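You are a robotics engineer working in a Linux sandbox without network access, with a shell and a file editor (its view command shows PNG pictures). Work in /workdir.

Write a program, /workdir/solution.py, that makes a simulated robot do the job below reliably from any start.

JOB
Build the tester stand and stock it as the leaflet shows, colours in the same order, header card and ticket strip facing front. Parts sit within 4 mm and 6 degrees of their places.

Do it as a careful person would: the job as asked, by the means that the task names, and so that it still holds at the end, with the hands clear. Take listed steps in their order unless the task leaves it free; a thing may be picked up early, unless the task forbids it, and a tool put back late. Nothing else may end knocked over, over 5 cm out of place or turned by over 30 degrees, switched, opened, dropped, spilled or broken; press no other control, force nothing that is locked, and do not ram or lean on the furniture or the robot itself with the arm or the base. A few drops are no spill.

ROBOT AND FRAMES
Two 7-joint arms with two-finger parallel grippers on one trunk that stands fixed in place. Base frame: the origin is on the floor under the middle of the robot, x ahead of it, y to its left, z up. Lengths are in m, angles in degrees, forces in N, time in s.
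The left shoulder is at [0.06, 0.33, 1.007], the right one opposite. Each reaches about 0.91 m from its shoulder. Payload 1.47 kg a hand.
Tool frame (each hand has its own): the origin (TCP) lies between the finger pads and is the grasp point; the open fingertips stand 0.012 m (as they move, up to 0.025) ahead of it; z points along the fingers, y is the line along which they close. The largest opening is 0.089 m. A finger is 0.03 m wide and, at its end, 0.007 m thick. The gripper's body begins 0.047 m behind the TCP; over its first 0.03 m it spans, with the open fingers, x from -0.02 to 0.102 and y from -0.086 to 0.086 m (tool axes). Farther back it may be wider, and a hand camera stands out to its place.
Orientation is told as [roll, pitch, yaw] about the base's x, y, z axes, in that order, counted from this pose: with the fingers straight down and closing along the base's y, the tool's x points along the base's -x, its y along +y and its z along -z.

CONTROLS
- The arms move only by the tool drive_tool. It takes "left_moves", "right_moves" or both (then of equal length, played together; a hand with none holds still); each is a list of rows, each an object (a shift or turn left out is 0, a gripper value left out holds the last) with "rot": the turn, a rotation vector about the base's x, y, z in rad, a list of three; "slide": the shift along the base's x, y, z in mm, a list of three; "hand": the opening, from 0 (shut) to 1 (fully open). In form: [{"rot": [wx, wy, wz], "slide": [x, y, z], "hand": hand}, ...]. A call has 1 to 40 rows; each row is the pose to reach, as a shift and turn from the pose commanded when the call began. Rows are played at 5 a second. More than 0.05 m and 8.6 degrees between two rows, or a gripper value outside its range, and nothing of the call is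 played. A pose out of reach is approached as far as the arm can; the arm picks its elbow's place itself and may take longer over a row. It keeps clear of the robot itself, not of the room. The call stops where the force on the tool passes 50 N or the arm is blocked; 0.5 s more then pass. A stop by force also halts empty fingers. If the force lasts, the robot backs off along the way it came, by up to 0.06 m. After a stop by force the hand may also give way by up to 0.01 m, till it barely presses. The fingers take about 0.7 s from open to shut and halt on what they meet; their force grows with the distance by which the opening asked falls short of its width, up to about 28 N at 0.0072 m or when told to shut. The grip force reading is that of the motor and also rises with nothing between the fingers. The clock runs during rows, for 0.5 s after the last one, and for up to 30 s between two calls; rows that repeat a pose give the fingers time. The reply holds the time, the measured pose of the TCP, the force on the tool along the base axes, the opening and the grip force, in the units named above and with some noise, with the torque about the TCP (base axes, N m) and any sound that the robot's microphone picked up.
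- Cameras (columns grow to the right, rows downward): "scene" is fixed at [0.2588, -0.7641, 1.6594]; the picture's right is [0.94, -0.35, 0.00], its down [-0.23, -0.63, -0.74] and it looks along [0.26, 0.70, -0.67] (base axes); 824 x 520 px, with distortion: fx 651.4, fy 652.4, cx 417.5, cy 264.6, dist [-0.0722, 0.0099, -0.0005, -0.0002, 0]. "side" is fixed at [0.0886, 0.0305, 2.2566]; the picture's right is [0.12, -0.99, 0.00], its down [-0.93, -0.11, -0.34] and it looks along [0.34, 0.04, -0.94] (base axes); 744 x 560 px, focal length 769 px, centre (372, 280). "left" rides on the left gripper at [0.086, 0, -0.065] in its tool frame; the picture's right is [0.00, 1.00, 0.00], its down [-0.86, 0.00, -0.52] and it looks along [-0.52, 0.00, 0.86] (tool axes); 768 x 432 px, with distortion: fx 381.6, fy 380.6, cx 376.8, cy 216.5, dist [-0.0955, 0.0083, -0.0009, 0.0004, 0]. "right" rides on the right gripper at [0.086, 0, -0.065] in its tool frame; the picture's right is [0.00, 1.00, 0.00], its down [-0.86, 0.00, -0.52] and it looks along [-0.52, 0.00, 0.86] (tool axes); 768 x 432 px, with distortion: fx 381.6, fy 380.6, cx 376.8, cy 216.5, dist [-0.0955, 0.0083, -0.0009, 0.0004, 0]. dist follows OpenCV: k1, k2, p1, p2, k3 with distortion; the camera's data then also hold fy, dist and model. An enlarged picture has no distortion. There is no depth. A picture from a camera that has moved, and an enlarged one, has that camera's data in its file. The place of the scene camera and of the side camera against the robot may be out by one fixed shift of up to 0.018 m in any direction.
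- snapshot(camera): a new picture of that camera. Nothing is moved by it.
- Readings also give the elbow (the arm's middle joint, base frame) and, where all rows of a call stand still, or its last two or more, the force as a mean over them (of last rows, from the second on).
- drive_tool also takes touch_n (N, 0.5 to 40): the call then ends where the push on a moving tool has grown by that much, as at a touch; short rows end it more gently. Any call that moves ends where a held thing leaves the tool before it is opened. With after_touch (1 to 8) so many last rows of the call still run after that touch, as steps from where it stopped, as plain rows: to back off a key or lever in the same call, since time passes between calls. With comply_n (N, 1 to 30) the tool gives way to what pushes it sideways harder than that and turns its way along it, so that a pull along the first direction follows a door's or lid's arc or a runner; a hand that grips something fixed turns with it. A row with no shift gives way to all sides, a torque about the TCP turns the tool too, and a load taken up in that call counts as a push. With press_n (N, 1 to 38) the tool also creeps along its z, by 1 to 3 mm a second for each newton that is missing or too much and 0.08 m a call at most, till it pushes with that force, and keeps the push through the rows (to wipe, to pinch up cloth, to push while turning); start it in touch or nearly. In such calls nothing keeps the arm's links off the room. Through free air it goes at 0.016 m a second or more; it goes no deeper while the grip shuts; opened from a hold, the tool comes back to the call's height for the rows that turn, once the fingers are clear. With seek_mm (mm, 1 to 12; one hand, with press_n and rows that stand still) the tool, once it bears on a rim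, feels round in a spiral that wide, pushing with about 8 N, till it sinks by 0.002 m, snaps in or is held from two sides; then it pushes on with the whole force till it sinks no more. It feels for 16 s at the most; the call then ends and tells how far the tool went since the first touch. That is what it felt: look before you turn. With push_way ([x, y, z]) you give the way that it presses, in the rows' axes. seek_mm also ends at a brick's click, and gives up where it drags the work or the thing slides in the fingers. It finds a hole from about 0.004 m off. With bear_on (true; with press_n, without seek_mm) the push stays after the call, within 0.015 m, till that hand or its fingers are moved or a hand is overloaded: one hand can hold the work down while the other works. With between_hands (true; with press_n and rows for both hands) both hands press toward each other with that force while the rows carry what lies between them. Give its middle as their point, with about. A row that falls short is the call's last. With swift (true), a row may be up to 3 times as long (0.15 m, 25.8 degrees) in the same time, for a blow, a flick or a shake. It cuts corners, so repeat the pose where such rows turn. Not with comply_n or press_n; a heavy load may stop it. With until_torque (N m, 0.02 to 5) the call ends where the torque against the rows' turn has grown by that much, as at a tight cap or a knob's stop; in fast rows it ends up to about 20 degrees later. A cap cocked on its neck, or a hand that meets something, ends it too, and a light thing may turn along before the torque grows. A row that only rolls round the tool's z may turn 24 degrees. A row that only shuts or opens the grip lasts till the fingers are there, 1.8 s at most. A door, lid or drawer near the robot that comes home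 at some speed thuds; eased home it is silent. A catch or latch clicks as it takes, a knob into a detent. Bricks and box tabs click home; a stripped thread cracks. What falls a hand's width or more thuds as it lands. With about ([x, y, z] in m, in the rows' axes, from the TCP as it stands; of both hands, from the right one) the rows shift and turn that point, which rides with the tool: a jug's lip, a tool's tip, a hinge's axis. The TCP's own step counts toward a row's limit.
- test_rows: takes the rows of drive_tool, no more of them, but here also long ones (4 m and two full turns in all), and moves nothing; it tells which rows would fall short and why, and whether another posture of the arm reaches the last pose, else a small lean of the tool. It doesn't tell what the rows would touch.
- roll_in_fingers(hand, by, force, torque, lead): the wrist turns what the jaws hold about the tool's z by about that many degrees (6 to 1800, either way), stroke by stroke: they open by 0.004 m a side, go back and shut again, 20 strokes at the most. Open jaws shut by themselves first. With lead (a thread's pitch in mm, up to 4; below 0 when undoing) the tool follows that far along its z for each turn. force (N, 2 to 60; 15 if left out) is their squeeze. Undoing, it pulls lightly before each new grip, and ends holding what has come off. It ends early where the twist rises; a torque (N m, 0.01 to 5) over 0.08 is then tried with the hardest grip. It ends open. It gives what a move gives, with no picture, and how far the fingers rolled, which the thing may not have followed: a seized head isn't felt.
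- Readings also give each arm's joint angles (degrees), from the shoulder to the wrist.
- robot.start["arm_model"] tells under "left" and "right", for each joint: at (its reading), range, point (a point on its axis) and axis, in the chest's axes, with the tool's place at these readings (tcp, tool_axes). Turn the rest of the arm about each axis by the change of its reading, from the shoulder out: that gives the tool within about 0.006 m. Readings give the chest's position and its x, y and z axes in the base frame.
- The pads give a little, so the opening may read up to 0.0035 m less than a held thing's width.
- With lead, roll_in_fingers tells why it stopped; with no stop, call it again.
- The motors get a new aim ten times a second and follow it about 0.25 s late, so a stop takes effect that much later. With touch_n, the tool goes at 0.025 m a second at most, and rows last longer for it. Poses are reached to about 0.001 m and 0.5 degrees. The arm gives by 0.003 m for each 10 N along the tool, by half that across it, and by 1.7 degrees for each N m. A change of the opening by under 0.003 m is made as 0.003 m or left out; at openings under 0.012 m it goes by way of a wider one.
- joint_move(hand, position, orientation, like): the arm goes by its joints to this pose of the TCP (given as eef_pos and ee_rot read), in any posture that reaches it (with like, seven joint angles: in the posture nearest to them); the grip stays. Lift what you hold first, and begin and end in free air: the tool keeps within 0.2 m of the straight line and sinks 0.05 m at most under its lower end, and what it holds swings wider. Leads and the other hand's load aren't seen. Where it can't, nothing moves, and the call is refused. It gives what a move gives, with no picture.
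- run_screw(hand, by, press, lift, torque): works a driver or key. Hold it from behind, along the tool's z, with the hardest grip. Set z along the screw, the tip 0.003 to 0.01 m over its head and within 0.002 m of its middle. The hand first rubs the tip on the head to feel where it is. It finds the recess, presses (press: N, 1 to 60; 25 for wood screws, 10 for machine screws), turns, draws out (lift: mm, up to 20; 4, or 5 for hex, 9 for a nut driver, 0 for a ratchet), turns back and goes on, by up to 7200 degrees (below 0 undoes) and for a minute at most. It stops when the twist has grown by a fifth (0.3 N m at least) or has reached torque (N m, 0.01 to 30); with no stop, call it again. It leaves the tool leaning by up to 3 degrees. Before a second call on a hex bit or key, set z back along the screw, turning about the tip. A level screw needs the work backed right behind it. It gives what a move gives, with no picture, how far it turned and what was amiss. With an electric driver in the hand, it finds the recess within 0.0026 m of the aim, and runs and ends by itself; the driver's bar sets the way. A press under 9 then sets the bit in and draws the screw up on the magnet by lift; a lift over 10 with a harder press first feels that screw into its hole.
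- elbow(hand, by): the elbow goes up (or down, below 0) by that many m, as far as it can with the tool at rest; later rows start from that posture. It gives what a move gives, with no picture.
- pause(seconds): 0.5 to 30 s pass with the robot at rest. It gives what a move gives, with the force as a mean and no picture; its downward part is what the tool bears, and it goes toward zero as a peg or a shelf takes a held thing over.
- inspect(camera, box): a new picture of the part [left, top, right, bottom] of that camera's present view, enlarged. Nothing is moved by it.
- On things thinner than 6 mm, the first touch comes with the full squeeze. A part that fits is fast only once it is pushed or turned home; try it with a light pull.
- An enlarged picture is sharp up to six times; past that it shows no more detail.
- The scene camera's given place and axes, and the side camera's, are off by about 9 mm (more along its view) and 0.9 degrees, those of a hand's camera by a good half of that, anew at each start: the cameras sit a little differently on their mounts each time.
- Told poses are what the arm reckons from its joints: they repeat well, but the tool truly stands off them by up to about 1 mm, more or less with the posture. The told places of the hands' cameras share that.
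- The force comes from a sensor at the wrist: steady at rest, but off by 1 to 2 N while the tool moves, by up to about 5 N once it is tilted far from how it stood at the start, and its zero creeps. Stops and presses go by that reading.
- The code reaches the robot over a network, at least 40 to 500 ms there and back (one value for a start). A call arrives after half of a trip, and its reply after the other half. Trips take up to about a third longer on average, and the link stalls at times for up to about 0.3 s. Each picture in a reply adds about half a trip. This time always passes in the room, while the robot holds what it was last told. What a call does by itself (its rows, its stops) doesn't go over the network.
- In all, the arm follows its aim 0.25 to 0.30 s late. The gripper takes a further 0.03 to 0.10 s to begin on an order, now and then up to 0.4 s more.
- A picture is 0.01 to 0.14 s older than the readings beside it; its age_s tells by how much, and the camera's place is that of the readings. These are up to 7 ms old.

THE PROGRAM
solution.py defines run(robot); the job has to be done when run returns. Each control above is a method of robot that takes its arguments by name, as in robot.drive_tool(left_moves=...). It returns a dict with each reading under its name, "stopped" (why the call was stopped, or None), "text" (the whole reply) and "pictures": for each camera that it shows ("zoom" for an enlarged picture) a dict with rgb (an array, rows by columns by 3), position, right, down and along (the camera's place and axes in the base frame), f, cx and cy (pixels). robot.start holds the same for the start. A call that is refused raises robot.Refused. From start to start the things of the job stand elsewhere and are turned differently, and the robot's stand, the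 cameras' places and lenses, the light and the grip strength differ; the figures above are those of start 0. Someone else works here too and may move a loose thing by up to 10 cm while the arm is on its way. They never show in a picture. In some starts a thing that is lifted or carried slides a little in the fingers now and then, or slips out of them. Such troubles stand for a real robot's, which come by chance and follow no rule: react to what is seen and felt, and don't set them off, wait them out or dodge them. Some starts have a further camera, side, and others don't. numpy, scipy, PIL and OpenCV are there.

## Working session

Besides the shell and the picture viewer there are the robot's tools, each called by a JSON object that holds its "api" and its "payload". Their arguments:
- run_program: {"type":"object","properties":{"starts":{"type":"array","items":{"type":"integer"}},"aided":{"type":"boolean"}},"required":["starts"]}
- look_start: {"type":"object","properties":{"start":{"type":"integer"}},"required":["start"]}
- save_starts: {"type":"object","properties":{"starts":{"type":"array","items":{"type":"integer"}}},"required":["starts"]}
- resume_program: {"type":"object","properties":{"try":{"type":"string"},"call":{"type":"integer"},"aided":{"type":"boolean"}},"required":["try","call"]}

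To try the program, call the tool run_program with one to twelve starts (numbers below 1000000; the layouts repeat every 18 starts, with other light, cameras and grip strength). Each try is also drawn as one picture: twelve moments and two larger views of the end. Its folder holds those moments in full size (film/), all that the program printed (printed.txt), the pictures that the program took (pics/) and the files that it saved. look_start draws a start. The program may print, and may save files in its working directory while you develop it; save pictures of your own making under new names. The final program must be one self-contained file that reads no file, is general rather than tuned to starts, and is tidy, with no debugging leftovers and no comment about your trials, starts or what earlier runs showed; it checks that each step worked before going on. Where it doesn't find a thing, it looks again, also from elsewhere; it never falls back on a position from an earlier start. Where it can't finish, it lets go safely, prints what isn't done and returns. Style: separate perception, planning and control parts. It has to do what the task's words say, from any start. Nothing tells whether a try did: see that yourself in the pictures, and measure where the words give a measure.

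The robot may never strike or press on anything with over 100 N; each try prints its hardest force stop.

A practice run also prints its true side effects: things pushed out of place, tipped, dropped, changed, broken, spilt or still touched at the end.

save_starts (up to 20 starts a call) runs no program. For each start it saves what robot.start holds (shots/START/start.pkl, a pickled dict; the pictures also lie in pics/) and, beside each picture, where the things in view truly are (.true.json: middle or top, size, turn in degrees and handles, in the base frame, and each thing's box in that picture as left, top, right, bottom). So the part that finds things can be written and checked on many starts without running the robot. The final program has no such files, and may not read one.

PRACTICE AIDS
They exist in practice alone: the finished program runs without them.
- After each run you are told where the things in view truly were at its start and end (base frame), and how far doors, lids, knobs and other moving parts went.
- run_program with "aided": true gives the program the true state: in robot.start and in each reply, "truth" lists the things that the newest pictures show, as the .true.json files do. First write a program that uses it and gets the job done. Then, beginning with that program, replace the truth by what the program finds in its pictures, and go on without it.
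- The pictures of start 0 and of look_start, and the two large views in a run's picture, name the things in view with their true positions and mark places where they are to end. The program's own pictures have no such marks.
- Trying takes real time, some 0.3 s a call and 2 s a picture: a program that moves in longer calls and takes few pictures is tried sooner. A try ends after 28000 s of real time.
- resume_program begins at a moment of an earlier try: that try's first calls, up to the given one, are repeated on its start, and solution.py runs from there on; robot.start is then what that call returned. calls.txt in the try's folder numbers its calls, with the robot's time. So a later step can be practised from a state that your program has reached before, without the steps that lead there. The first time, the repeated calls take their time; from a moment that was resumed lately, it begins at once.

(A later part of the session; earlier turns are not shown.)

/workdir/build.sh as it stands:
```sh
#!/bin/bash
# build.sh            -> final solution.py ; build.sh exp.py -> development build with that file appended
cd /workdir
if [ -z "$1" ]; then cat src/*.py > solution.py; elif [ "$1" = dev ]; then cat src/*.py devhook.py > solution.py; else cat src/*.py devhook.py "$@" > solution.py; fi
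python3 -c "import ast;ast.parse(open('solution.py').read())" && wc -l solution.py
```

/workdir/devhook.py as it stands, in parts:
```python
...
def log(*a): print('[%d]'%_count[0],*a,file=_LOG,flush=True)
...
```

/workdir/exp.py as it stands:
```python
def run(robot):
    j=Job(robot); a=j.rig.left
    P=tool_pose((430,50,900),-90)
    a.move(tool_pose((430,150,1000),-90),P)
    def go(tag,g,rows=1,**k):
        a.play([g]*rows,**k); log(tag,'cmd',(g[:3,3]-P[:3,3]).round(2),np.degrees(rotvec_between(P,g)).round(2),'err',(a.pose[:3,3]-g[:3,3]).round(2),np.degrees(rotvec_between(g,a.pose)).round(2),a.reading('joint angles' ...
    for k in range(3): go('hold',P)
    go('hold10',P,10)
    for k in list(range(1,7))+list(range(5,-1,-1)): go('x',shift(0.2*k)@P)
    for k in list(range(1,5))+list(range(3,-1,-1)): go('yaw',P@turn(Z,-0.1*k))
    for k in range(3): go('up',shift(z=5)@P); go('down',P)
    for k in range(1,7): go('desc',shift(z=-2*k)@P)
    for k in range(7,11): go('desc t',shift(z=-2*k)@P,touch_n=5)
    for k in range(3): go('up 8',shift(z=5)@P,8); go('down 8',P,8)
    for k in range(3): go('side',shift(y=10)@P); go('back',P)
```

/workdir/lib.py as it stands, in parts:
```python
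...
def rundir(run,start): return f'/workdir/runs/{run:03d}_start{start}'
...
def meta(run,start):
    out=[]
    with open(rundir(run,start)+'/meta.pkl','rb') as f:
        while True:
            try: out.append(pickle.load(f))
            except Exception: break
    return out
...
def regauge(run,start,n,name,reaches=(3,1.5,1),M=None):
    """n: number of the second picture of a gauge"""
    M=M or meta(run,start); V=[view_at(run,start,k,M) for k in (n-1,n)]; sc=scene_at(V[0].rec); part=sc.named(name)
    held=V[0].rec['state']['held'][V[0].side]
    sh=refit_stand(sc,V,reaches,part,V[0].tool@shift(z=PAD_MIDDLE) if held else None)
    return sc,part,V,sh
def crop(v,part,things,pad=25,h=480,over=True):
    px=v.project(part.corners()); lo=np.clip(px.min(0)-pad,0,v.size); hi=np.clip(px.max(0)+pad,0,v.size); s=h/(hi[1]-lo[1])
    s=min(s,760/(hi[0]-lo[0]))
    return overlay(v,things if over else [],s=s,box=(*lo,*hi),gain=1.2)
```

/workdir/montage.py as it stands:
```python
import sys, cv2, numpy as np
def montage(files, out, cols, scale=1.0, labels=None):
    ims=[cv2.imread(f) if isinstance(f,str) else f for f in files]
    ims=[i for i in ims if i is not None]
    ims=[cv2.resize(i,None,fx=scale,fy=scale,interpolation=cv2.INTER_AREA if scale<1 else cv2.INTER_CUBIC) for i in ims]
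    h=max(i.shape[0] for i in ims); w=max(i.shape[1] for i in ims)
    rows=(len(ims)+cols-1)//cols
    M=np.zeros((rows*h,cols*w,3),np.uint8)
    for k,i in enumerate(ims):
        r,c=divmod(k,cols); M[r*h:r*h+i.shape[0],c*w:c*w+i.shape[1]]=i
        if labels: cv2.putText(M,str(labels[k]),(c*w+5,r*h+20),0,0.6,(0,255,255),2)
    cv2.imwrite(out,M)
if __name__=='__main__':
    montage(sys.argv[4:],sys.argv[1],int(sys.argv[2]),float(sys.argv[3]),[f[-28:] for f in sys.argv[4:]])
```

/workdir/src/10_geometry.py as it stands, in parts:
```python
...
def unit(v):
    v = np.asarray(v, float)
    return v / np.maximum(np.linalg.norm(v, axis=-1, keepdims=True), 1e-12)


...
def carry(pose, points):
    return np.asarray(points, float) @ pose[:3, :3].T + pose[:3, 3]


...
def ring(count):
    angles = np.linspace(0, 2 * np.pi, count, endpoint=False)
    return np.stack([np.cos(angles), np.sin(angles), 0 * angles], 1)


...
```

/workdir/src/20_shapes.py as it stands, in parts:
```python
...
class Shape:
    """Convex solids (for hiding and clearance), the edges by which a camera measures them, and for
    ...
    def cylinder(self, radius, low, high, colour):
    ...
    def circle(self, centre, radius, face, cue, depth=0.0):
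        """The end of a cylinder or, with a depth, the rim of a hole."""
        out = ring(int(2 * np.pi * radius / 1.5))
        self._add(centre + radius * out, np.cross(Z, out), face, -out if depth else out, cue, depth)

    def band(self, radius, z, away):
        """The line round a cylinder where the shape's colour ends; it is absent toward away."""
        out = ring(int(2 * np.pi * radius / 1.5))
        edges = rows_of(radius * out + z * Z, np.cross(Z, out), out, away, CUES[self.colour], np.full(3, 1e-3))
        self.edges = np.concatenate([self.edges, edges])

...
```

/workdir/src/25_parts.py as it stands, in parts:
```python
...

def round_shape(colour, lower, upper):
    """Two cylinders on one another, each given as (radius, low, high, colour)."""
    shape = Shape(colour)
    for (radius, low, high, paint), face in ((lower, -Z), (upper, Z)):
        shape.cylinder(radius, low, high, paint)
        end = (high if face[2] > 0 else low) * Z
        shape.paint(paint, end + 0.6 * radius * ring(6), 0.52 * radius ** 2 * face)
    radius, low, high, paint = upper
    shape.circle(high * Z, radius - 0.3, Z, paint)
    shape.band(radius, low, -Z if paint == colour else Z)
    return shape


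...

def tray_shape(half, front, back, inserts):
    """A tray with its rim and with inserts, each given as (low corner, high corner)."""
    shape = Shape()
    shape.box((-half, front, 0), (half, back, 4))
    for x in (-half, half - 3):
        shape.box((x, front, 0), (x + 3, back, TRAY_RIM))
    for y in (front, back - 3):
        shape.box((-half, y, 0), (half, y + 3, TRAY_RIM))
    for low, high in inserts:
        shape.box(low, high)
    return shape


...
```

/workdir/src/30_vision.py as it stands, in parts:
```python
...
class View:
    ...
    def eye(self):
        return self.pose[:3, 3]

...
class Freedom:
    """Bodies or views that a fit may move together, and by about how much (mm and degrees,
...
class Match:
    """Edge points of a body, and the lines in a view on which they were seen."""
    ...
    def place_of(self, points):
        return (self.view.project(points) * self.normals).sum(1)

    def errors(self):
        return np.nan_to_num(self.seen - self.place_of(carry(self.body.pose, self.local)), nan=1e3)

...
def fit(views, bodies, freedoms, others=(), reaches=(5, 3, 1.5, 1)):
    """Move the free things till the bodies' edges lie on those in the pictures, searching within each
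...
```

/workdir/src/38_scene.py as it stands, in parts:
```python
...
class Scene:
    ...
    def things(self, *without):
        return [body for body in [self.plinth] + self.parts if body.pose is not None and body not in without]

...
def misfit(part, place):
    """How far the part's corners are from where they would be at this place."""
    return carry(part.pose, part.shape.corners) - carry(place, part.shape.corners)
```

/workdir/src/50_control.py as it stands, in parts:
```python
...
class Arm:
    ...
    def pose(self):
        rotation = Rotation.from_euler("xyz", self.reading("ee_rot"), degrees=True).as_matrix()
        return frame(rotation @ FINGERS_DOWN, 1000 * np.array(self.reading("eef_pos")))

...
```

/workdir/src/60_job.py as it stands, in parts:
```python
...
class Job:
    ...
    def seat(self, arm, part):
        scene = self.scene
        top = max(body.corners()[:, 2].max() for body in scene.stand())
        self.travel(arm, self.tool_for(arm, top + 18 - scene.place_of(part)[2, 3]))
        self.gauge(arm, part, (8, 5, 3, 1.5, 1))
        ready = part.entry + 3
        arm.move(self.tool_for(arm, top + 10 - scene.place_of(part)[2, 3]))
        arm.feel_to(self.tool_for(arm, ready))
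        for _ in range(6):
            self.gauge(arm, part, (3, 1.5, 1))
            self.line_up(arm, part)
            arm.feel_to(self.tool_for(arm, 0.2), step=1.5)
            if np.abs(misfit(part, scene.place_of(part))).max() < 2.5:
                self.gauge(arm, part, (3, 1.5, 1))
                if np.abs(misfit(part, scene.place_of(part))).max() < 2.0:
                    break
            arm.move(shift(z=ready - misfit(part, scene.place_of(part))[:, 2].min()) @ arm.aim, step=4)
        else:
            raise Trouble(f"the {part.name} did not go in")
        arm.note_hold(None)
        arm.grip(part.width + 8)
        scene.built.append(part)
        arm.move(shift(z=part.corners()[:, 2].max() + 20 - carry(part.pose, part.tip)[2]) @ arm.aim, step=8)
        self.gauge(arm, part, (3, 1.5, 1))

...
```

View /workdir/view/a.png

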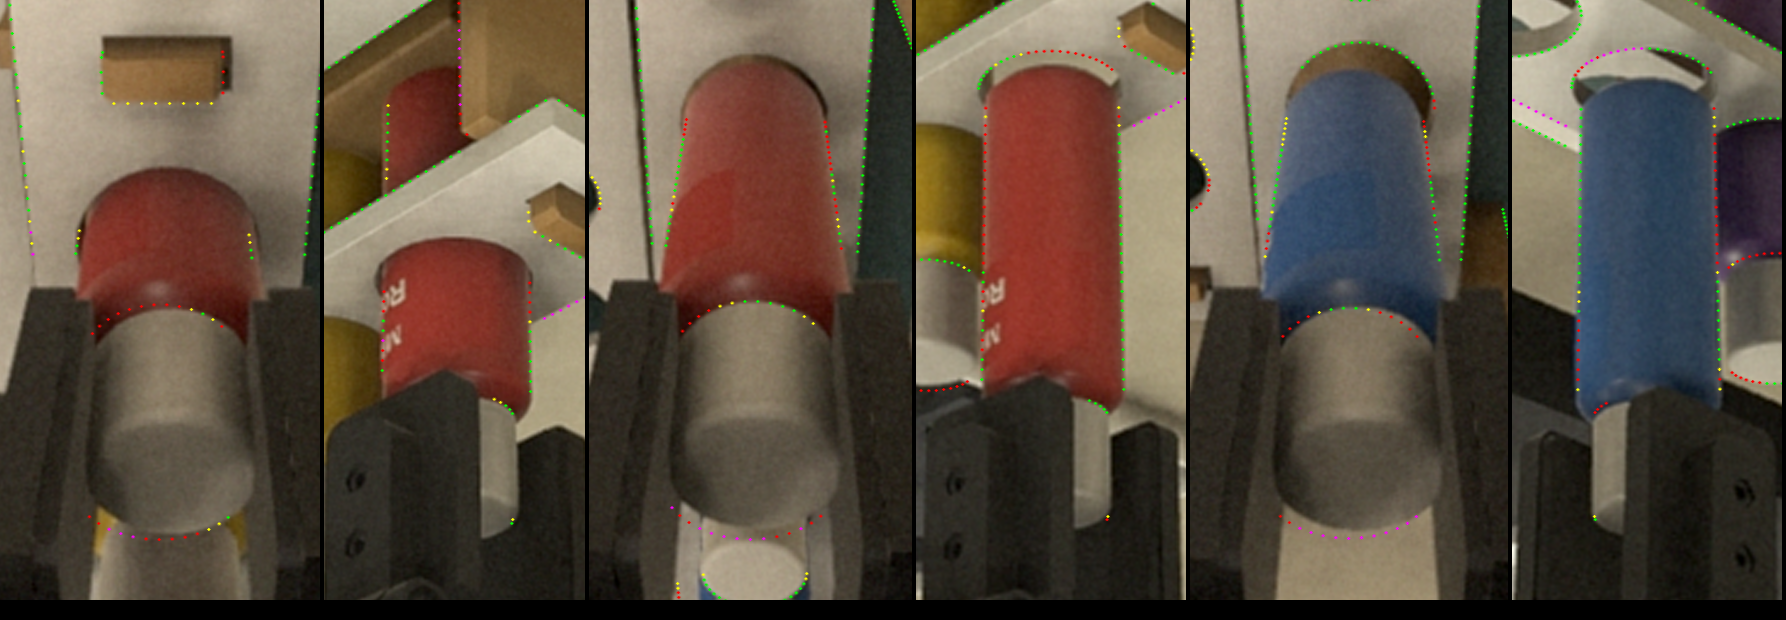

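```bash
cd /workdir && cat > t14.py <<'E'
from lib import *
import re,lib
def mk(colour,p):
    s=Shape(colour); r,rf,zf,rb,zb,rt,zt=p
    s.cylinder(r,1,60,colour); s.cylinder(rb,zb,zt,'white')
    n0=len(s.edges); s.circle(zf*Z,rf,-Z,colour); n1=len(s.edges); s.band(rb,zb,Z); n2=len(s.edges); s.circle(zt*Z,rt,Z,'white')
    return s
G=[]
for st in(1,10):
    M=meta(16,st)
    for l in open(rundir(16,st)+'/log.txt'):
        m=re.match(r'\[(\d+)\]\s+gauge (\w+ bottle) off \[\S+ \S+ (\S+?)\|.*w(\S+)$',l.strip())
        if m and int(m[1])<300 and int(m[1])<(300 if st==1 else 245): G.append((st,int(m[1]),m[2],float(m[3]),float(m[4]),M))
data=[regauge(16,st,n,name,M=M)+(z,w) for st,n,name,z,w,M in G if z<60]
p=np.array([12.9,12.7,0,9.8,67,9.5,86])
for it in range(5):
    R={k:[] for k in('side','foot','band','top')}
    for sc,part,V,sh,z,w in data:
        for b in sc.parts:
            if 'bottle' in b.name: b.shape=mk(b.name.split()[0],p)
        if z<3:
            part.pose[2,3]=sc.table+45
        fit(V,[part],[Freedom([part],(1,1,0 if z<3 else 1),0.7)],sc.things(),(2,1.5,1))
        for v in V:
            m=Match(v,part,sc.things(),1.5); e=m.errors(); L=m.local
            if not len(L): continue
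            out=unit(L*(1,1,0)); P=carry(part.pose,L); base=m.place_of(P)
            gr=(m.place_of(carry(part.pose,L+.01*out))-base)*100; gz=(m.place_of(carry(part.pose,L+.01*Z))-base)*100
            kind=np.where(abs(L[:,2]-p[2])<.01,'foot',np.where(abs(L[:,2]-p[4])<.01,'band',np.where(abs(L[:,2]-p[6])<.01,'top','side')))
            for k,a,b,c,s in zip(kind,gr,gz,e,m.scale): R[k].append((a/s,b/s,c/s,z<3))
    for k,idx in(('side',(0,None)),('foot',(1,2)),('band',(3,4)),('top',(5,6))):
        A=np.array(R[k]); ok=abs(A[:,2])<3; B=A[ok]; w=np.ones(len(B))
        for _ in range(8):
            x=np.linalg.solve((B[:,:2].T*w)@B[:,:2]+0.1*np.eye(2),(B[:,:2].T*w)@B[:,2]); r=B[:,2]-B[:,:2]@x; w=1/(1+(r/.25)**2)
        p[idx[0]]+=x[0]
        if idx[1]: p[idx[1]]+=x[1]
        print(k,len(A),ok.mean().round(2),x,'mad %.2f'%np.median(abs(r)),end=' | ')
    print(); print(p)
E
python3 t14.py
```

```text
side 1382 1.0 [-0.03 -0.  ] mad 0.22 | foot 348 0.9 [0.16 0.36] mad 0.29 | band 496 1.0 [0.55 1.2 ] mad 0.19 | top 474 0.59 [-0.01  0.01] mad 0.15 | 
[12.87 12.86  0.36 10.35 68.2   9.49 86.01]
side 1391 1.0 [-0.01 -0.  ] mad 0.22 | foot 347 0.94 [0.2  0.57] mad 0.22 | band 495 0.99 [0.01 0.11] mad 0.10 | top 479 0.59 [-0.04  0.02] mad 0.14 | 
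[12.86 13.06  0.93 10.36 68.31  9.44 86.03]
side 1392 1.0 [-0. -0.] mad 0.21 | foot 405 0.99 [0.07 0.2 ] mad 0.21 | band 496 0.99 [-0.02  0.05] mad 0.09 | top 483 0.58 [0.   0.02] mad 0.14 | 
[12.86 13.13  1.12 10.34 68.36  9.45 86.05]
side 1394 1.0 [-0. -0.] mad 0.21 | foot 431 0.98 [0.04 0.14] mad 0.22 | band 497 0.99 [-0.02  0.03] mad 0.08 | top 484 0.59 [0.02 0.01] mad 0.13 | 
[12.86 13.16  1.26 10.32 68.39  9.46 86.06]
side 1394 1.0 [-0.01 -0.  ] mad 0.22 | foot 503 0.98 [0.03 0.17] mad 0.26 | band 497 0.99 [-0.02  0.03] mad 0.07 | top 484 0.59 [0.01 0.01] mad 0.13 | 
[12.85 13.19  1.43 10.3  68.42  9.48 86.08]
```

```bash
cd /workdir && cat >> t14.py <<'E'
rows=[];ims=[]
for sc,part,V,sh,z,w in data:
    for k,v in enumerate(V):
        m=Match(v,part,sc.things(),1.5); e=m.errors()/m.scale; L=m.local
        for l,x in zip(L,e):
            if abs(x)<2 and min(abs(l[2]-p[[2,4,6]]))>.02: rows.append((l[2],x,k,z>3))
    if z>30 and len(ims)<6: ims.append(crop(V[1],part,sc.things(),h=800,over=False))
A=np.array(rows)
for k in(0,1): print([(int(z),round(float(np.median(A[(abs(A[:,0]-z)<2)&(A[:,2]==k),1])),2)) for z in np.arange(2,60,4) if ((abs(A[:,0]-z)<2)&(A[:,2]==k)).any()])
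cv2.imwrite('view/a.png',np.hstack([cv2.copyMakeBorder(i,0,820-i.shape[0],0,4,0) for i in ims]))
E
python3 t14.py | tail -2
```

```text
[(2, 0.12), (6, 0.14), (10, -0.01), (14, -0.3), (18, -0.17), (22, -0.17), (26, -0.12), (30, -0.24), (34, -0.14), (38, -0.08), (42, -0.04), (46, 0.14), (50, -0.01), (54, -0.15), (58, 0.02)]
[(2, -0.2), (6, -0.14), (10, -0.03), (14, -0.02), (18, -0.05), (22, -0.11), (26, -0.13), (30, -0.06), (34, -0.1), (38, -0.07), (42, 0.18), (46, 0.12), (50, 0.25), (54, 0.28), (58, 0.31)]
```

View /workdir/view/a.png

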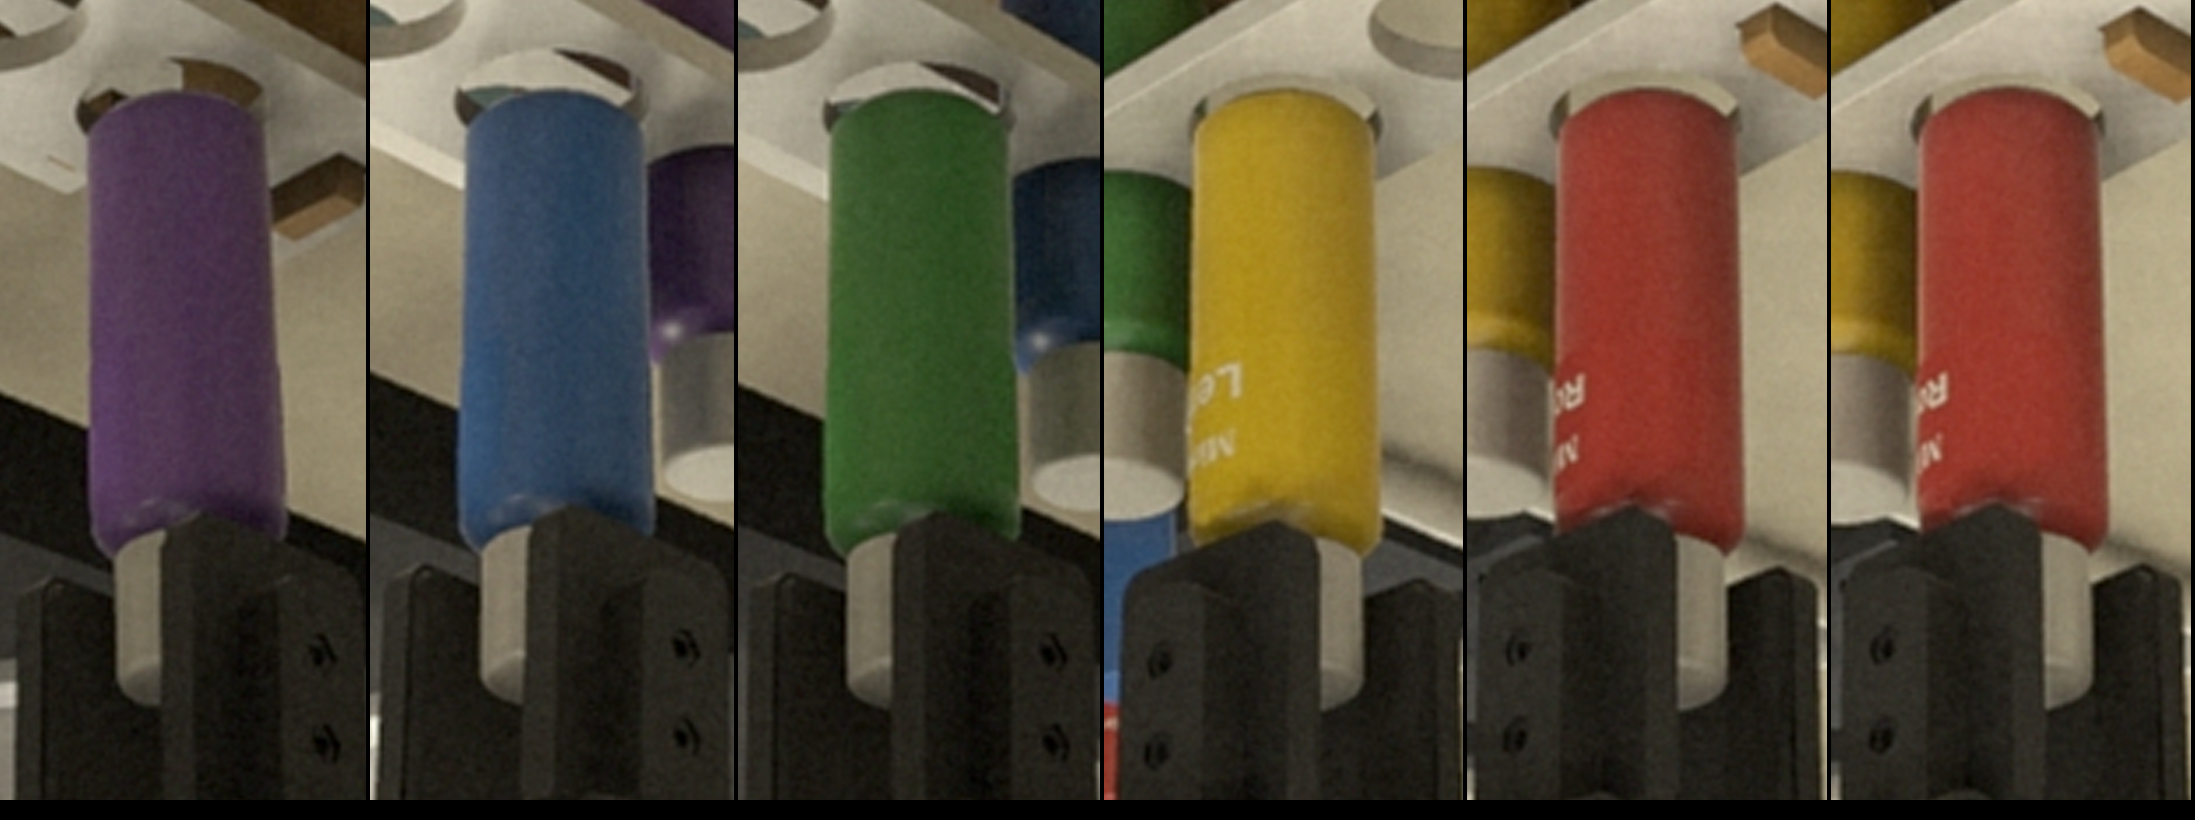

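```bash
cd /workdir && python3 - <<'E'
p='src/25_parts.py'; s=open(p).read()
a=s.index("def round_shape"); b=s.index("def tray_shape")
s=s[:a]+'''def round_shape(colour, cylinders):
    """Cylinders on one another, each given as (radius, low, high, colour)."""
    shape = Shape(colour)
    for cylinder in cylinders:
        shape.cylinder(*cylinder)
    for (radius, low, high, paint), face in ((cylinders[0], -Z), (cylinders[-1], Z)):
        shape.paint(paint, (high if face[2] > 0 else low) * Z + 0.6 * radius * ring(6), 0.52 * radius ** 2 * face)
    return shape


def bottle_shape(colour):
    shape = round_shape(colour, [(12.8, 0, 41, colour), (13.1, 41, 62, colour), (10, 67, 86, "white")])
    shape.circle(1.0 * Z, 12.9, -Z, colour)
    shape.band(10.2, 68.3, Z)
    shape.circle(86 * Z, 9.5, Z, "white")
    return shape


def balm_shape(colour):
    shape = round_shape(colour, [(10, 0, 8.5, "white"), (9.75, 8.5, 68, colour)])
    shape.band(9.75, 8.5, -Z)
    shape.circle(68 * Z, 9.45, Z, colour)
    return shape


'''+s[b:]
open(p,'w').write(s)
p='src/60_job.py'; s=open(p).read()
s=s.replace("if np.abs(misfit(part, scene.place_of(part))).max() < 2.0:","if np.abs(misfit(part, scene.place_of(part))).max() < 3.0:")
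open(p,'w').write(s)
E
./build.sh dev
```

```text
1646 solution.py
```

{"api": "run_program", "payload": {"starts": [0,4,10], "aided": true}}

```text
start 0: the program ran to its end; ended at 691 s after 426 calls; force stops 0; side effects: show balm green is still touched; picture: runs/017_start0/film.png
truly, at the start (base frame, m): stand plinth middle [0.645, 0.16, 0.749], turned 31.0 degrees; stand side middle [0.744, 0.507, 0.8], turned -91.0 degrees; stand side middle [0.742, 0.375, 0.8], turned -91.0 degrees; riser block middle [0.551, 0.443, 0.76], turned -91.0 degrees; small-hole shelf middle [0.617, 0.442, 0.763], turned -91.0 degrees; large-hole shelf middle [0.689, 0.442, 0.763], turned -91.0 degrees; header card middle [0.781, 0.441, 0.784], turned -91.0 degrees; ticket strip middle [0.576, -0.125, 0.76], turned -90.0 degrees; red tester bottle middle [0.579, -0.289, 0.783], turned -32.0 degrees; red lip balm middle [0.634, -0.077, 0.78], turned -90.0 degrees; yellow tester bottle middle [0.696, -0.029, 0.789], turned -90.0 degrees; yellow lip balm middle [0.604, -0.242, 0.778], turned 13.0 degrees; green tester bottle middle [0.696, -0.221, 0.789], turned -90.0 degrees; green lip balm middle [0.634, -0.029, 0.78], turned -90.0 degrees; blue tester bottle middle [0.696, -0.077, 0.789], turned -90.0 degrees; blue lip balm middle [0.682, -0.283, 0.774], turned 51.0 degrees
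truly, at the end (base frame, m): stand plinth middle [0.4, 0.089, 0.749], turned -90.0 degrees; stand side middle [0.405, 0.191, 0.802], turned 1.0 degrees; stand side middle [0.407, -0.013, 0.802], turned 0.0 degrees; riser block middle [0.422, 0.089, 0.768], turned -90.0 degrees; small-hole shelf middle [0.375, 0.09, 0.787], turned -89.0 degrees; large-hole shelf middle [0.422, 0.089, 0.821], turned -90.0 degrees; header card middle [0.741, 0.441, 0.784], turned -90.0 degrees; ticket strip middle [0.576, -0.125, 0.76], turned -90.0 degrees; red tester bottle middle [0.422, 0.16, 0.828], turned 14.0 degrees; red lip balm middle [0.634, -0.077, 0.78], turned -90.0 degrees; yellow tester bottle middle [0.422, 0.126, 0.828], turned -61.0 degrees; yellow lip balm middle [0.604, -0.242, 0.778], turned 13.0 degrees; green tester bottle middle [0.423, 0.09, 0.828], turned -47.0 degrees; green lip balm middle [0.375, 0.09, 0.824], turned -35.0 degrees; blue tester bottle middle [0.423, 0.053, 0.828], turned -70.0 degrees; blue lip balm middle [0.375, 0.053, 0.792], turned 99.0 degrees

start 4: the program ran to its end; ended at 797 s after 489 calls; force stops 0; side effects: show ticket is still touched; picture: runs/017_start4/film.png
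truly, at the start (base frame, m): stand plinth middle [0.616, 0.059, 0.749], turned -2.0 degrees; stand side middle [0.732, 0.418, 0.8], turned -90.0 degrees; stand side middle [0.732, 0.286, 0.8], turned -90.0 degrees; riser block middle [0.415, 0.393, 0.756], turned 114.0 degrees; small-hole shelf middle [0.606, 0.352, 0.763], turned -90.0 degrees; large-hole shelf middle [0.678, 0.352, 0.763], turned -90.0 degrees; header card middle [0.769, 0.352, 0.784], turned -90.0 degrees; ticket strip middle [0.576, -0.225, 0.76], turned -90.0 degrees; red tester bottle middle [0.696, -0.273, 0.789], turned -90.0 degrees; red lip balm middle [0.582, -0.13, 0.778], turned -69.0 degrees; yellow tester bottle middle [0.696, -0.129, 0.789], turned -90.0 degrees; yellow lip balm middle [0.561, -0.341, 0.778], turned -46.0 degrees; green tester bottle middle [0.696, -0.321, 0.789], turned -90.0 degrees; green lip balm middle [0.634, -0.129, 0.78], turned -90.0 degrees; blue tester bottle middle [0.696, -0.177, 0.789], turned -90.0 degrees; blue lip balm middle [0.712, -0.385, 0.774], turned 52.0 degrees
truly, at the end (base frame, m): stand plinth middle [0.4, 0.05, 0.749], turned -89.0 degrees; stand side middle [0.408, -0.051, 0.802], turned 1.0 degrees; stand side middle [0.404, 0.152, 0.802], turned 1.0 degrees; riser block middle [0.422, 0.05, 0.768], turned 91.0 degrees; small-hole shelf middle [0.374, 0.051, 0.787], turned -89.0 degrees; large-hole shelf middle [0.423, 0.051, 0.821], turned -89.0 degrees; header card middle [0.749, 0.353, 0.784], turned -90.0 degrees; ticket strip middle [0.34, 0.05, 0.778], turned -90.0 degrees; red tester bottle middle [0.422, 0.123, 0.828], turned -47.0 degrees; red lip balm middle [0.373, 0.124, 0.792], turned -30.0 degrees; yellow tester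 bottle middle [0.422, 0.087, 0.828], turned -53.0 degrees; yellow lip balm middle [0.373, 0.087, 0.792], turned 3.0 degrees; green tester bottle middle [0.423, 0.051, 0.828], turned -50.0 degrees; green lip balm middle [0.374, 0.052, 0.792], turned -54.0 degrees; blue tester bottle middle [0.424, 0.015, 0.828], turned -65.0 degrees; blue lip balm middle [0.375, 0.015, 0.792], turned 98.0 degrees

start 10: the program ran to its end; ended at 774 s after 471 calls; force stops 0; side effects: show ticket is still touched; picture: runs/017_start10/film.png
truly, at the start (base frame, m): stand plinth middle [0.609, -0.047, 0.749], turned -34.0 degrees; stand side middle [0.79, 0.31, 0.8], turned -91.0 degrees; stand side middle [0.787, 0.178, 0.8], turned -91.0 degrees; riser block middle [0.597, 0.249, 0.76], turned -91.0 degrees; small-hole shelf middle [0.663, 0.247, 0.763], turned -91.0 degrees; large-hole shelf middle [0.734, 0.246, 0.763], turned -91.0 degrees; header card middle [0.826, 0.243, 0.784], turned -91.0 degrees; ticket strip middle [0.626, -0.325, 0.76], turned -90.0 degrees; red tester bottle middle [0.746, -0.373, 0.789], turned -90.0 degrees; red lip balm middle [0.684, -0.277, 0.78], turned -90.0 degrees; yellow tester bottle middle [0.746, -0.229, 0.789], turned -90.0 degrees; yellow lip balm middle [0.691, -0.47, 0.774], turned 124.0 degrees; green tester bottle middle [0.746, -0.421, 0.789], turned -90.0 degrees; green lip balm middle [0.684, -0.229, 0.78], turned -90.0 degrees; blue tester bottle middle [0.746, -0.277, 0.789], turned -90.0 degrees; blue lip balm middle [0.64, -0.222, 0.778], turned 66.0 degrees
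truly, at the end (base frame, m): stand plinth middle [0.43, -0.04, 0.749], turned -90.0 degrees; stand side middle [0.435, 0.062, 0.802], turned 0.0 degrees; stand side middle [0.437, -0.142, 0.802], turned 0.0 degrees; riser block middle [0.452, -0.04, 0.768], turned -90.0 degrees; small-hole shelf middle [0.403, -0.039, 0.787], turned -89.0 degrees; large-hole shelf middle [0.452, -0.039, 0.821], turned -89.0 degrees; header card middle [0.745, 0.242, 0.784], turned -92.0 degrees; ticket strip middle [0.37, -0.04, 0.777], turned -90.0 degrees; red tester bottle middle [0.452, 0.033, 0.828], turned -45.0 degrees; red lip balm middle [0.402, 0.033, 0.792], turned -50.0 degrees; yellow tester bottle middle [0.453, -0.002, 0.828], turned -58.0 degrees; yellow lip balm middle [0.403, -0.003, 0.792], turned -179.0 degrees; green tester bottle middle [0.453, -0.038, 0.828], turned -57.0 degrees; green lip balm middle [0.402, -0.039, 0.792], turned -44.0 degrees; blue tester bottle middle [0.453, -0.075, 0.828], turned -64.0 degrees; blue lip balm middle [0.403, -0.075, 0.792], turned 100.0 degrees
```

```bash
cd /workdir; for s in 0 4 10; do echo == $s; grep -e TROUBLE -e END -e '>>' runs/017_start$s/log.txt | cut -c1-200;  grep -c touch runs/017_start$s/log.txt; done; sed -n '/PICK purple balm/,$p' runs/017_start4/log.txt | sed 's/  */ /g' | cut -c1-200 | grep -v '^ '| head -90
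```

```text
== 0
[426] !! TROUBLE the green balm did not go in
    try: _run(robot); log('END t',_job[0].rig.readings['t'],'cpu %.0f'%_tm.process_time())
11
== 4
[489] !! TROUBLE the ticket strip did not go in
    try: _run(robot); log('END t',_job[0].rig.readings['t'],'cpu %.0f'%_tm.process_time())
9
== 10
[471] !! TROUBLE the ticket strip did not go in
    try: _run(robot); log('END t',_job[0].rig.readings['t'],'cpu %.0f'%_tm.process_time())
12
[315] PICK purple balm [ 606.6 -383.6 739.2] t 520.2
[319] refit purple balm True [-1.8 1.0 0.1|-0.6 0.1 -0.0] 
[323] grip right 0.0 -> 19.2 24.2
[324] SEAT purple balm right w19.2 hand [0.4 0.2 81.4|127.2 -127.2 -0.1]
[327] gauge purple balm off [0.1 -0.5 133.5|1.8 0.0 -0.2] share 0.83/0.56 dh [-0.2 -1.7 1.8|1.6 0.1 -0.0] ds 1.1 w19.2
[331] gauge purple balm off [0.2 -0.1 34.5|0.3 0.2 -0.2] share 0.48/0.58 dh [0.1 -0.0 0.0|0.2 -0.1 -0.0] ds 0.3 w19.2
[332] lined [-0.2 0.3 33.2|0.1 0.1 -0.0]
[335] gauge purple balm off [-0.1 2.5 0.3|1.2 0.0 -0.1] share 0.34/0.67 dh [0.1 2.8 -0.8|1.0 -0.0 0.0] ds 0.5 w19.2
[336] grip right 27.5 -> 28.1 0.1
[339] gauge purple balm off [-0.8 1.9 0.0|1.6 0.1 -0.1] share 0.61/0.58 ds 0.4 w28.1
[339] PICK blue balm [ 711. -387.4 739.3] t 562.5
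[344] refit blue balm True [-0.6 0.5 0.1|-0.7 -0.3 0.0] T[-0.2 -2.4 -0.6] t0
[348] grip right 0.0 -> 19.2 24.4
[349] SEAT blue balm right w19.2 hand [0.0 0.4 81.1|127.0 -127.4 0.1]
[352] gauge blue balm off [-0.2 -1.8 133.7|1.6 0.0 -0.1] share 0.78/0.60 dh [0.1 -1.2 1.7|1.6 -0.1 -0.2] ds 0.5 T[-1.2 -1.1 1.2] t1 w19.2
[356] gauge blue balm off [0.4 -0.4 35.2|0.7 0.2 -0.1] share 0.53/0.59 dh [0.0 0.2 -0.1|0.4 -0.0 -0.0] ds 0.5 T[-0.9 -0.6 1.7] t1 w19.2
[357] lined [-0.2 0.4 33.3|0.3 -0.1 -0.1]
[360] gauge blue balm off [0.3 1.8 0.6|0.6 -0.2 -0.3] share 0.52/0.73 dh [0.2 1.2 -0.4|0.3 -0.1 0.0] ds 0.1 T[-0.3 -1.1 1.1] t2 w19.2
[361] grip right 27.5 -> 28.1 0.1
[364] gauge blue balm off [-0.1 1.2 0.2|1.0 -0.3 -0.3] share 0.71/0.58 ds 0.4 T[-0.5 -0.2 0.7] t0 w28.3
[364] PICK green balm [ 632.8 -129.6 746.6] t 606.3
[369] refit green balm True [-0.2 0.9 0.1|-0.2 0.0 -0.0] T[-0.3 -1.0 0.7] t0
[373] grip right 0.0 -> 19.2 23.7
[374] SEAT green balm right w19.2 hand [-0.0 0.2 80.7|-127.5 126.9 -0.3]
[377] gauge green balm off [-0.3 -0.7 131.6|0.7 -0.0 0.3] share 0.75/0.63 dh [-0.2 -1.2 0.3|1.1 0.1 0.3] ds 0.6 T[-0.4 -0.7 2.1] t1 w19.2
[381] gauge green balm off [0.0 -0.3 35.0|0.4 -0.1 0.2] share 0.48/0.62 dh [0.2 0.1 0.1|0.4 -0.1 -0.0] ds 0.5 T[-1.3 -0.9 1.5] t1 w19.2
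[384] lined [-0.3 -0.4 33.1|-0.2 -0.0 0.1]
[387] gauge green balm off [0.6 -0.2 1.7|-0.6 -0.1 0.1] share 0.38/0.69 dh [0.2 -0.4 0.2|-0.4 -0.1 0.0] ds 0.2 T[-1.9 -0.9 2.2] t2 w19.2
[388] grip right 27.5 -> 28.1 0.1
[391] gauge green balm off [-0.6 -1.0 1.7|0.1 -0.2 0.1] share 0.60/0.59 ds 0.1 T[-2.1 -0.5 2.2] t0 w28.1
[391] PICK yellow balm [ 558.5 -342.4 742.5] t 651.2
[396] refit yellow balm True [-1.2 2.4 0.1|-0.3 -0.4 0.0] T[0.2 -2.4 -1.4] t0
[400] grip right 0.0 -> 19.7 23.8
[401] SEAT yellow balm right w19.7 hand [0.3 0.4 80.5|127.0 -127.2 -0.1]
[404] gauge yellow balm off [-0.6 -1.8 134.3|1.6 0.1 0.1] share 0.66/0.63 dh [0.1 -2.7 2.8|1.3 0.1 -0.1] ds 0.7 T[-1.0 -0.1 1.8] t1 w19.7
[408] gauge yellow balm off [-0.5 -0.1 35.1|0.2 0.1 0.1] share 0.63/0.62 dh [-0.1 -0.1 -0.2|0.0 0.0 -0.0] ds 0.4 T[-1.1 -0.3 1.5] t1 w19.7
[410] lined [0.1 0.2 32.9|0.0 -0.1 -0.1]
[413] gauge yellow balm off [0.9 -0.9 1.4|-0.6 -0.3 -0.1] share 0.50/0.81 dh [0.4 -0.8 0.5|-0.7 -0.2 0.0] ds 0.5 T[-2.1 -1.2 1.8] t1 w19.7
[414] grip right 27.5 -> 27.1 0.1
[417] gauge yellow balm off [0.0 -1.2 0.6|-1.0 -0.3 -0.1] share 0.66/0.62 ds 0.6 T[-1.3 0.2 1.0] t0 w27.1
[417] PICK red balm [ 581.2 -131.3 744. ] t 695.4
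[422] refit red balm True [-0.5 0.4 0.1|-0.7 0.1 -0.0] T[-0.0 -1.2 0.1] t0
[426] grip right 0.0 -> 19.2 24.2
[427] SEAT red balm right w19.2 hand [0.5 0.1 81.0|127.1 -127.3 0.4]
[430] gauge red balm off [-1.0 -0.1 132.8|1.7 -0.0 -0.2] share 0.74/0.66 dh [-0.3 -0.9 1.5|1.6 -0.1 -0.1] ds 0.4 T[-0.7 -0.3 1.2] t1 w19.2
[434] gauge red balm off [0.1 -1.5 35.0|-1.6 -0.1 -0.2] share 0.60/0.65 dh [0.0 -1.2 0.2|-1.5 -0.0 -0.0] ds 0.4 T[-0.9 -0.6 1.5] t2 w19.2
[436] lined [-0.0 0.2 32.7|-0.1 0.1 0.2]
[439] gauge red balm off [0.2 -2.0 0.9|-2.0 0.0 0.3] share 0.48/0.81 dh [0.3 -1.9 -0.5|-2.0 -0.1 0.0] ds 0.4 T[-1.9 -0.4 1.3] t1 w19.2
[440] grip right 27.5 -> 28.1 0.0
[443] gauge red balm off [-0.5 -1.8 0.1|-2.2 -0.5 0.3] share 0.79/0.68 ds 0.3 T[-1.6 -0.2 0.5] t0 w28.1
[443] PICK ticket strip [ 574.1 -224.7 744.9] t 739.4
[445] refit ticket strip True [1.1 0.9 -0.0|0.5 0.1 0.0] T[-1.0 -0.8 0.9] t0
[449] grip right 0.0 -> 4.1 22.0
[450] SEAT ticket strip right w4.1 hand [0.2 -0.1 50.8|-0.1 179.9 0.2]
[453] gauge ticket strip off [-0.7 -0.7 143.5|0.1 -0.2 0.1] share 0.82/0.81 dh [0.1 0.1 -0.1|0.3 -0.1 -0.1] ds 1.1 T[-0.0 -0.2 0.9] t1 w4.1
[457] gauge ticket strip off [0.7 -0.2 15.2|-0.2 -1.0 0.1] share 0.52/0.81 dh [1.2 -0.2 0.3|-0.2 -0.8 0.1] ds 0.8 T[-0.3 -2.2 1.7] t1 w4.1
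[458] lined [0.1 0.0 13.6|0.0 0.0 0.1]
[459] touch right short by [-0.2 -0.35 8.89] [-0.2, 0.0, 0.6]
[462] gauge ticket strip off [0.4 -0.0 15.4|0.1 -0.6 0.1] share 0.56/0.79 dh [0.2 0.0 0.7|0.0 -0.6 0.0] ds 0.1 T[-0.3 -2.0 1.9] t1 w4.1
[463] lined [0.3 -0.2 12.7|-0.2 -0.2 0.1]
[464] touch right short by [-0.07 -0.41 9.39] [0.2, -0.4, 0.4]
[467] gauge ticket strip off [0.5 -0.3 14.8|-0.2 -0.2 0.1] share 0.53/0.77 dh [0.1 0.0 -0.1|-0.0 -0.0 -0.0] ds 0.0 T[-0.5 -2.2 2.3] t2 w4.1
[468] lined [-0.0 0.2 13.6|0.2 0.1 0.1]
[469] touch right short by [ 0.02 -0.52 10.32] [-0.3, -0.8, -0.3]
[472] gauge ticket strip off [-1.3 0.5 13.1|0.2 2.3 0.1] share 0.81/0.79 dh [-1.0 -0.0 -2.2|0.0 2.2 0.0] ds 0.3 T[0.3 -1.4 -0.4] t2 w4.1
[476] lined [0.1 0.3 13.2|-0.1 -0.0 -0.2]
[477] touch right short by [0.23 0.35 7.15] [-0.3, -0.3, 0.5]
[480] gauge ticket strip off [-0.6 0.1 14.1|-0.2 0.6 -0.2] share 0.85/0.82 dh [-0.6 -0.0 -0.8|-0.0 0.6 0.0] ds 0.3 T[-0.0 -1.3 -0.4] t1 w4.1
[482] lined [-0.2 0.2 12.5|0.0 0.1 -0.2]
[483] touch right short by [-0.29 0.59 6.13] [-0.3, -0.6, 0.2]
[486] gauge ticket strip off [-0.3 -0.4 15.2|0.1 0.1 -0.1] share 0.87/0.77 dh [-0.1 0.0 0.5|0.0 -0.0 0.0] ds 0.1 T[-0.6 -1.4 -0.3] t1 w4.1
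[487] lined [0.3 0.2 13.0|0.1 0.1 -0.1]
[488] touch right short by [0.18 0.28 6.8 ] [-0.2, -0.2, 0.4]
[489] !! TROUBLE the ticket strip did not go in
[489] CRASH Traceback (most recent call last):
<run_path>.Trouble: the ticket strip did not go in
```

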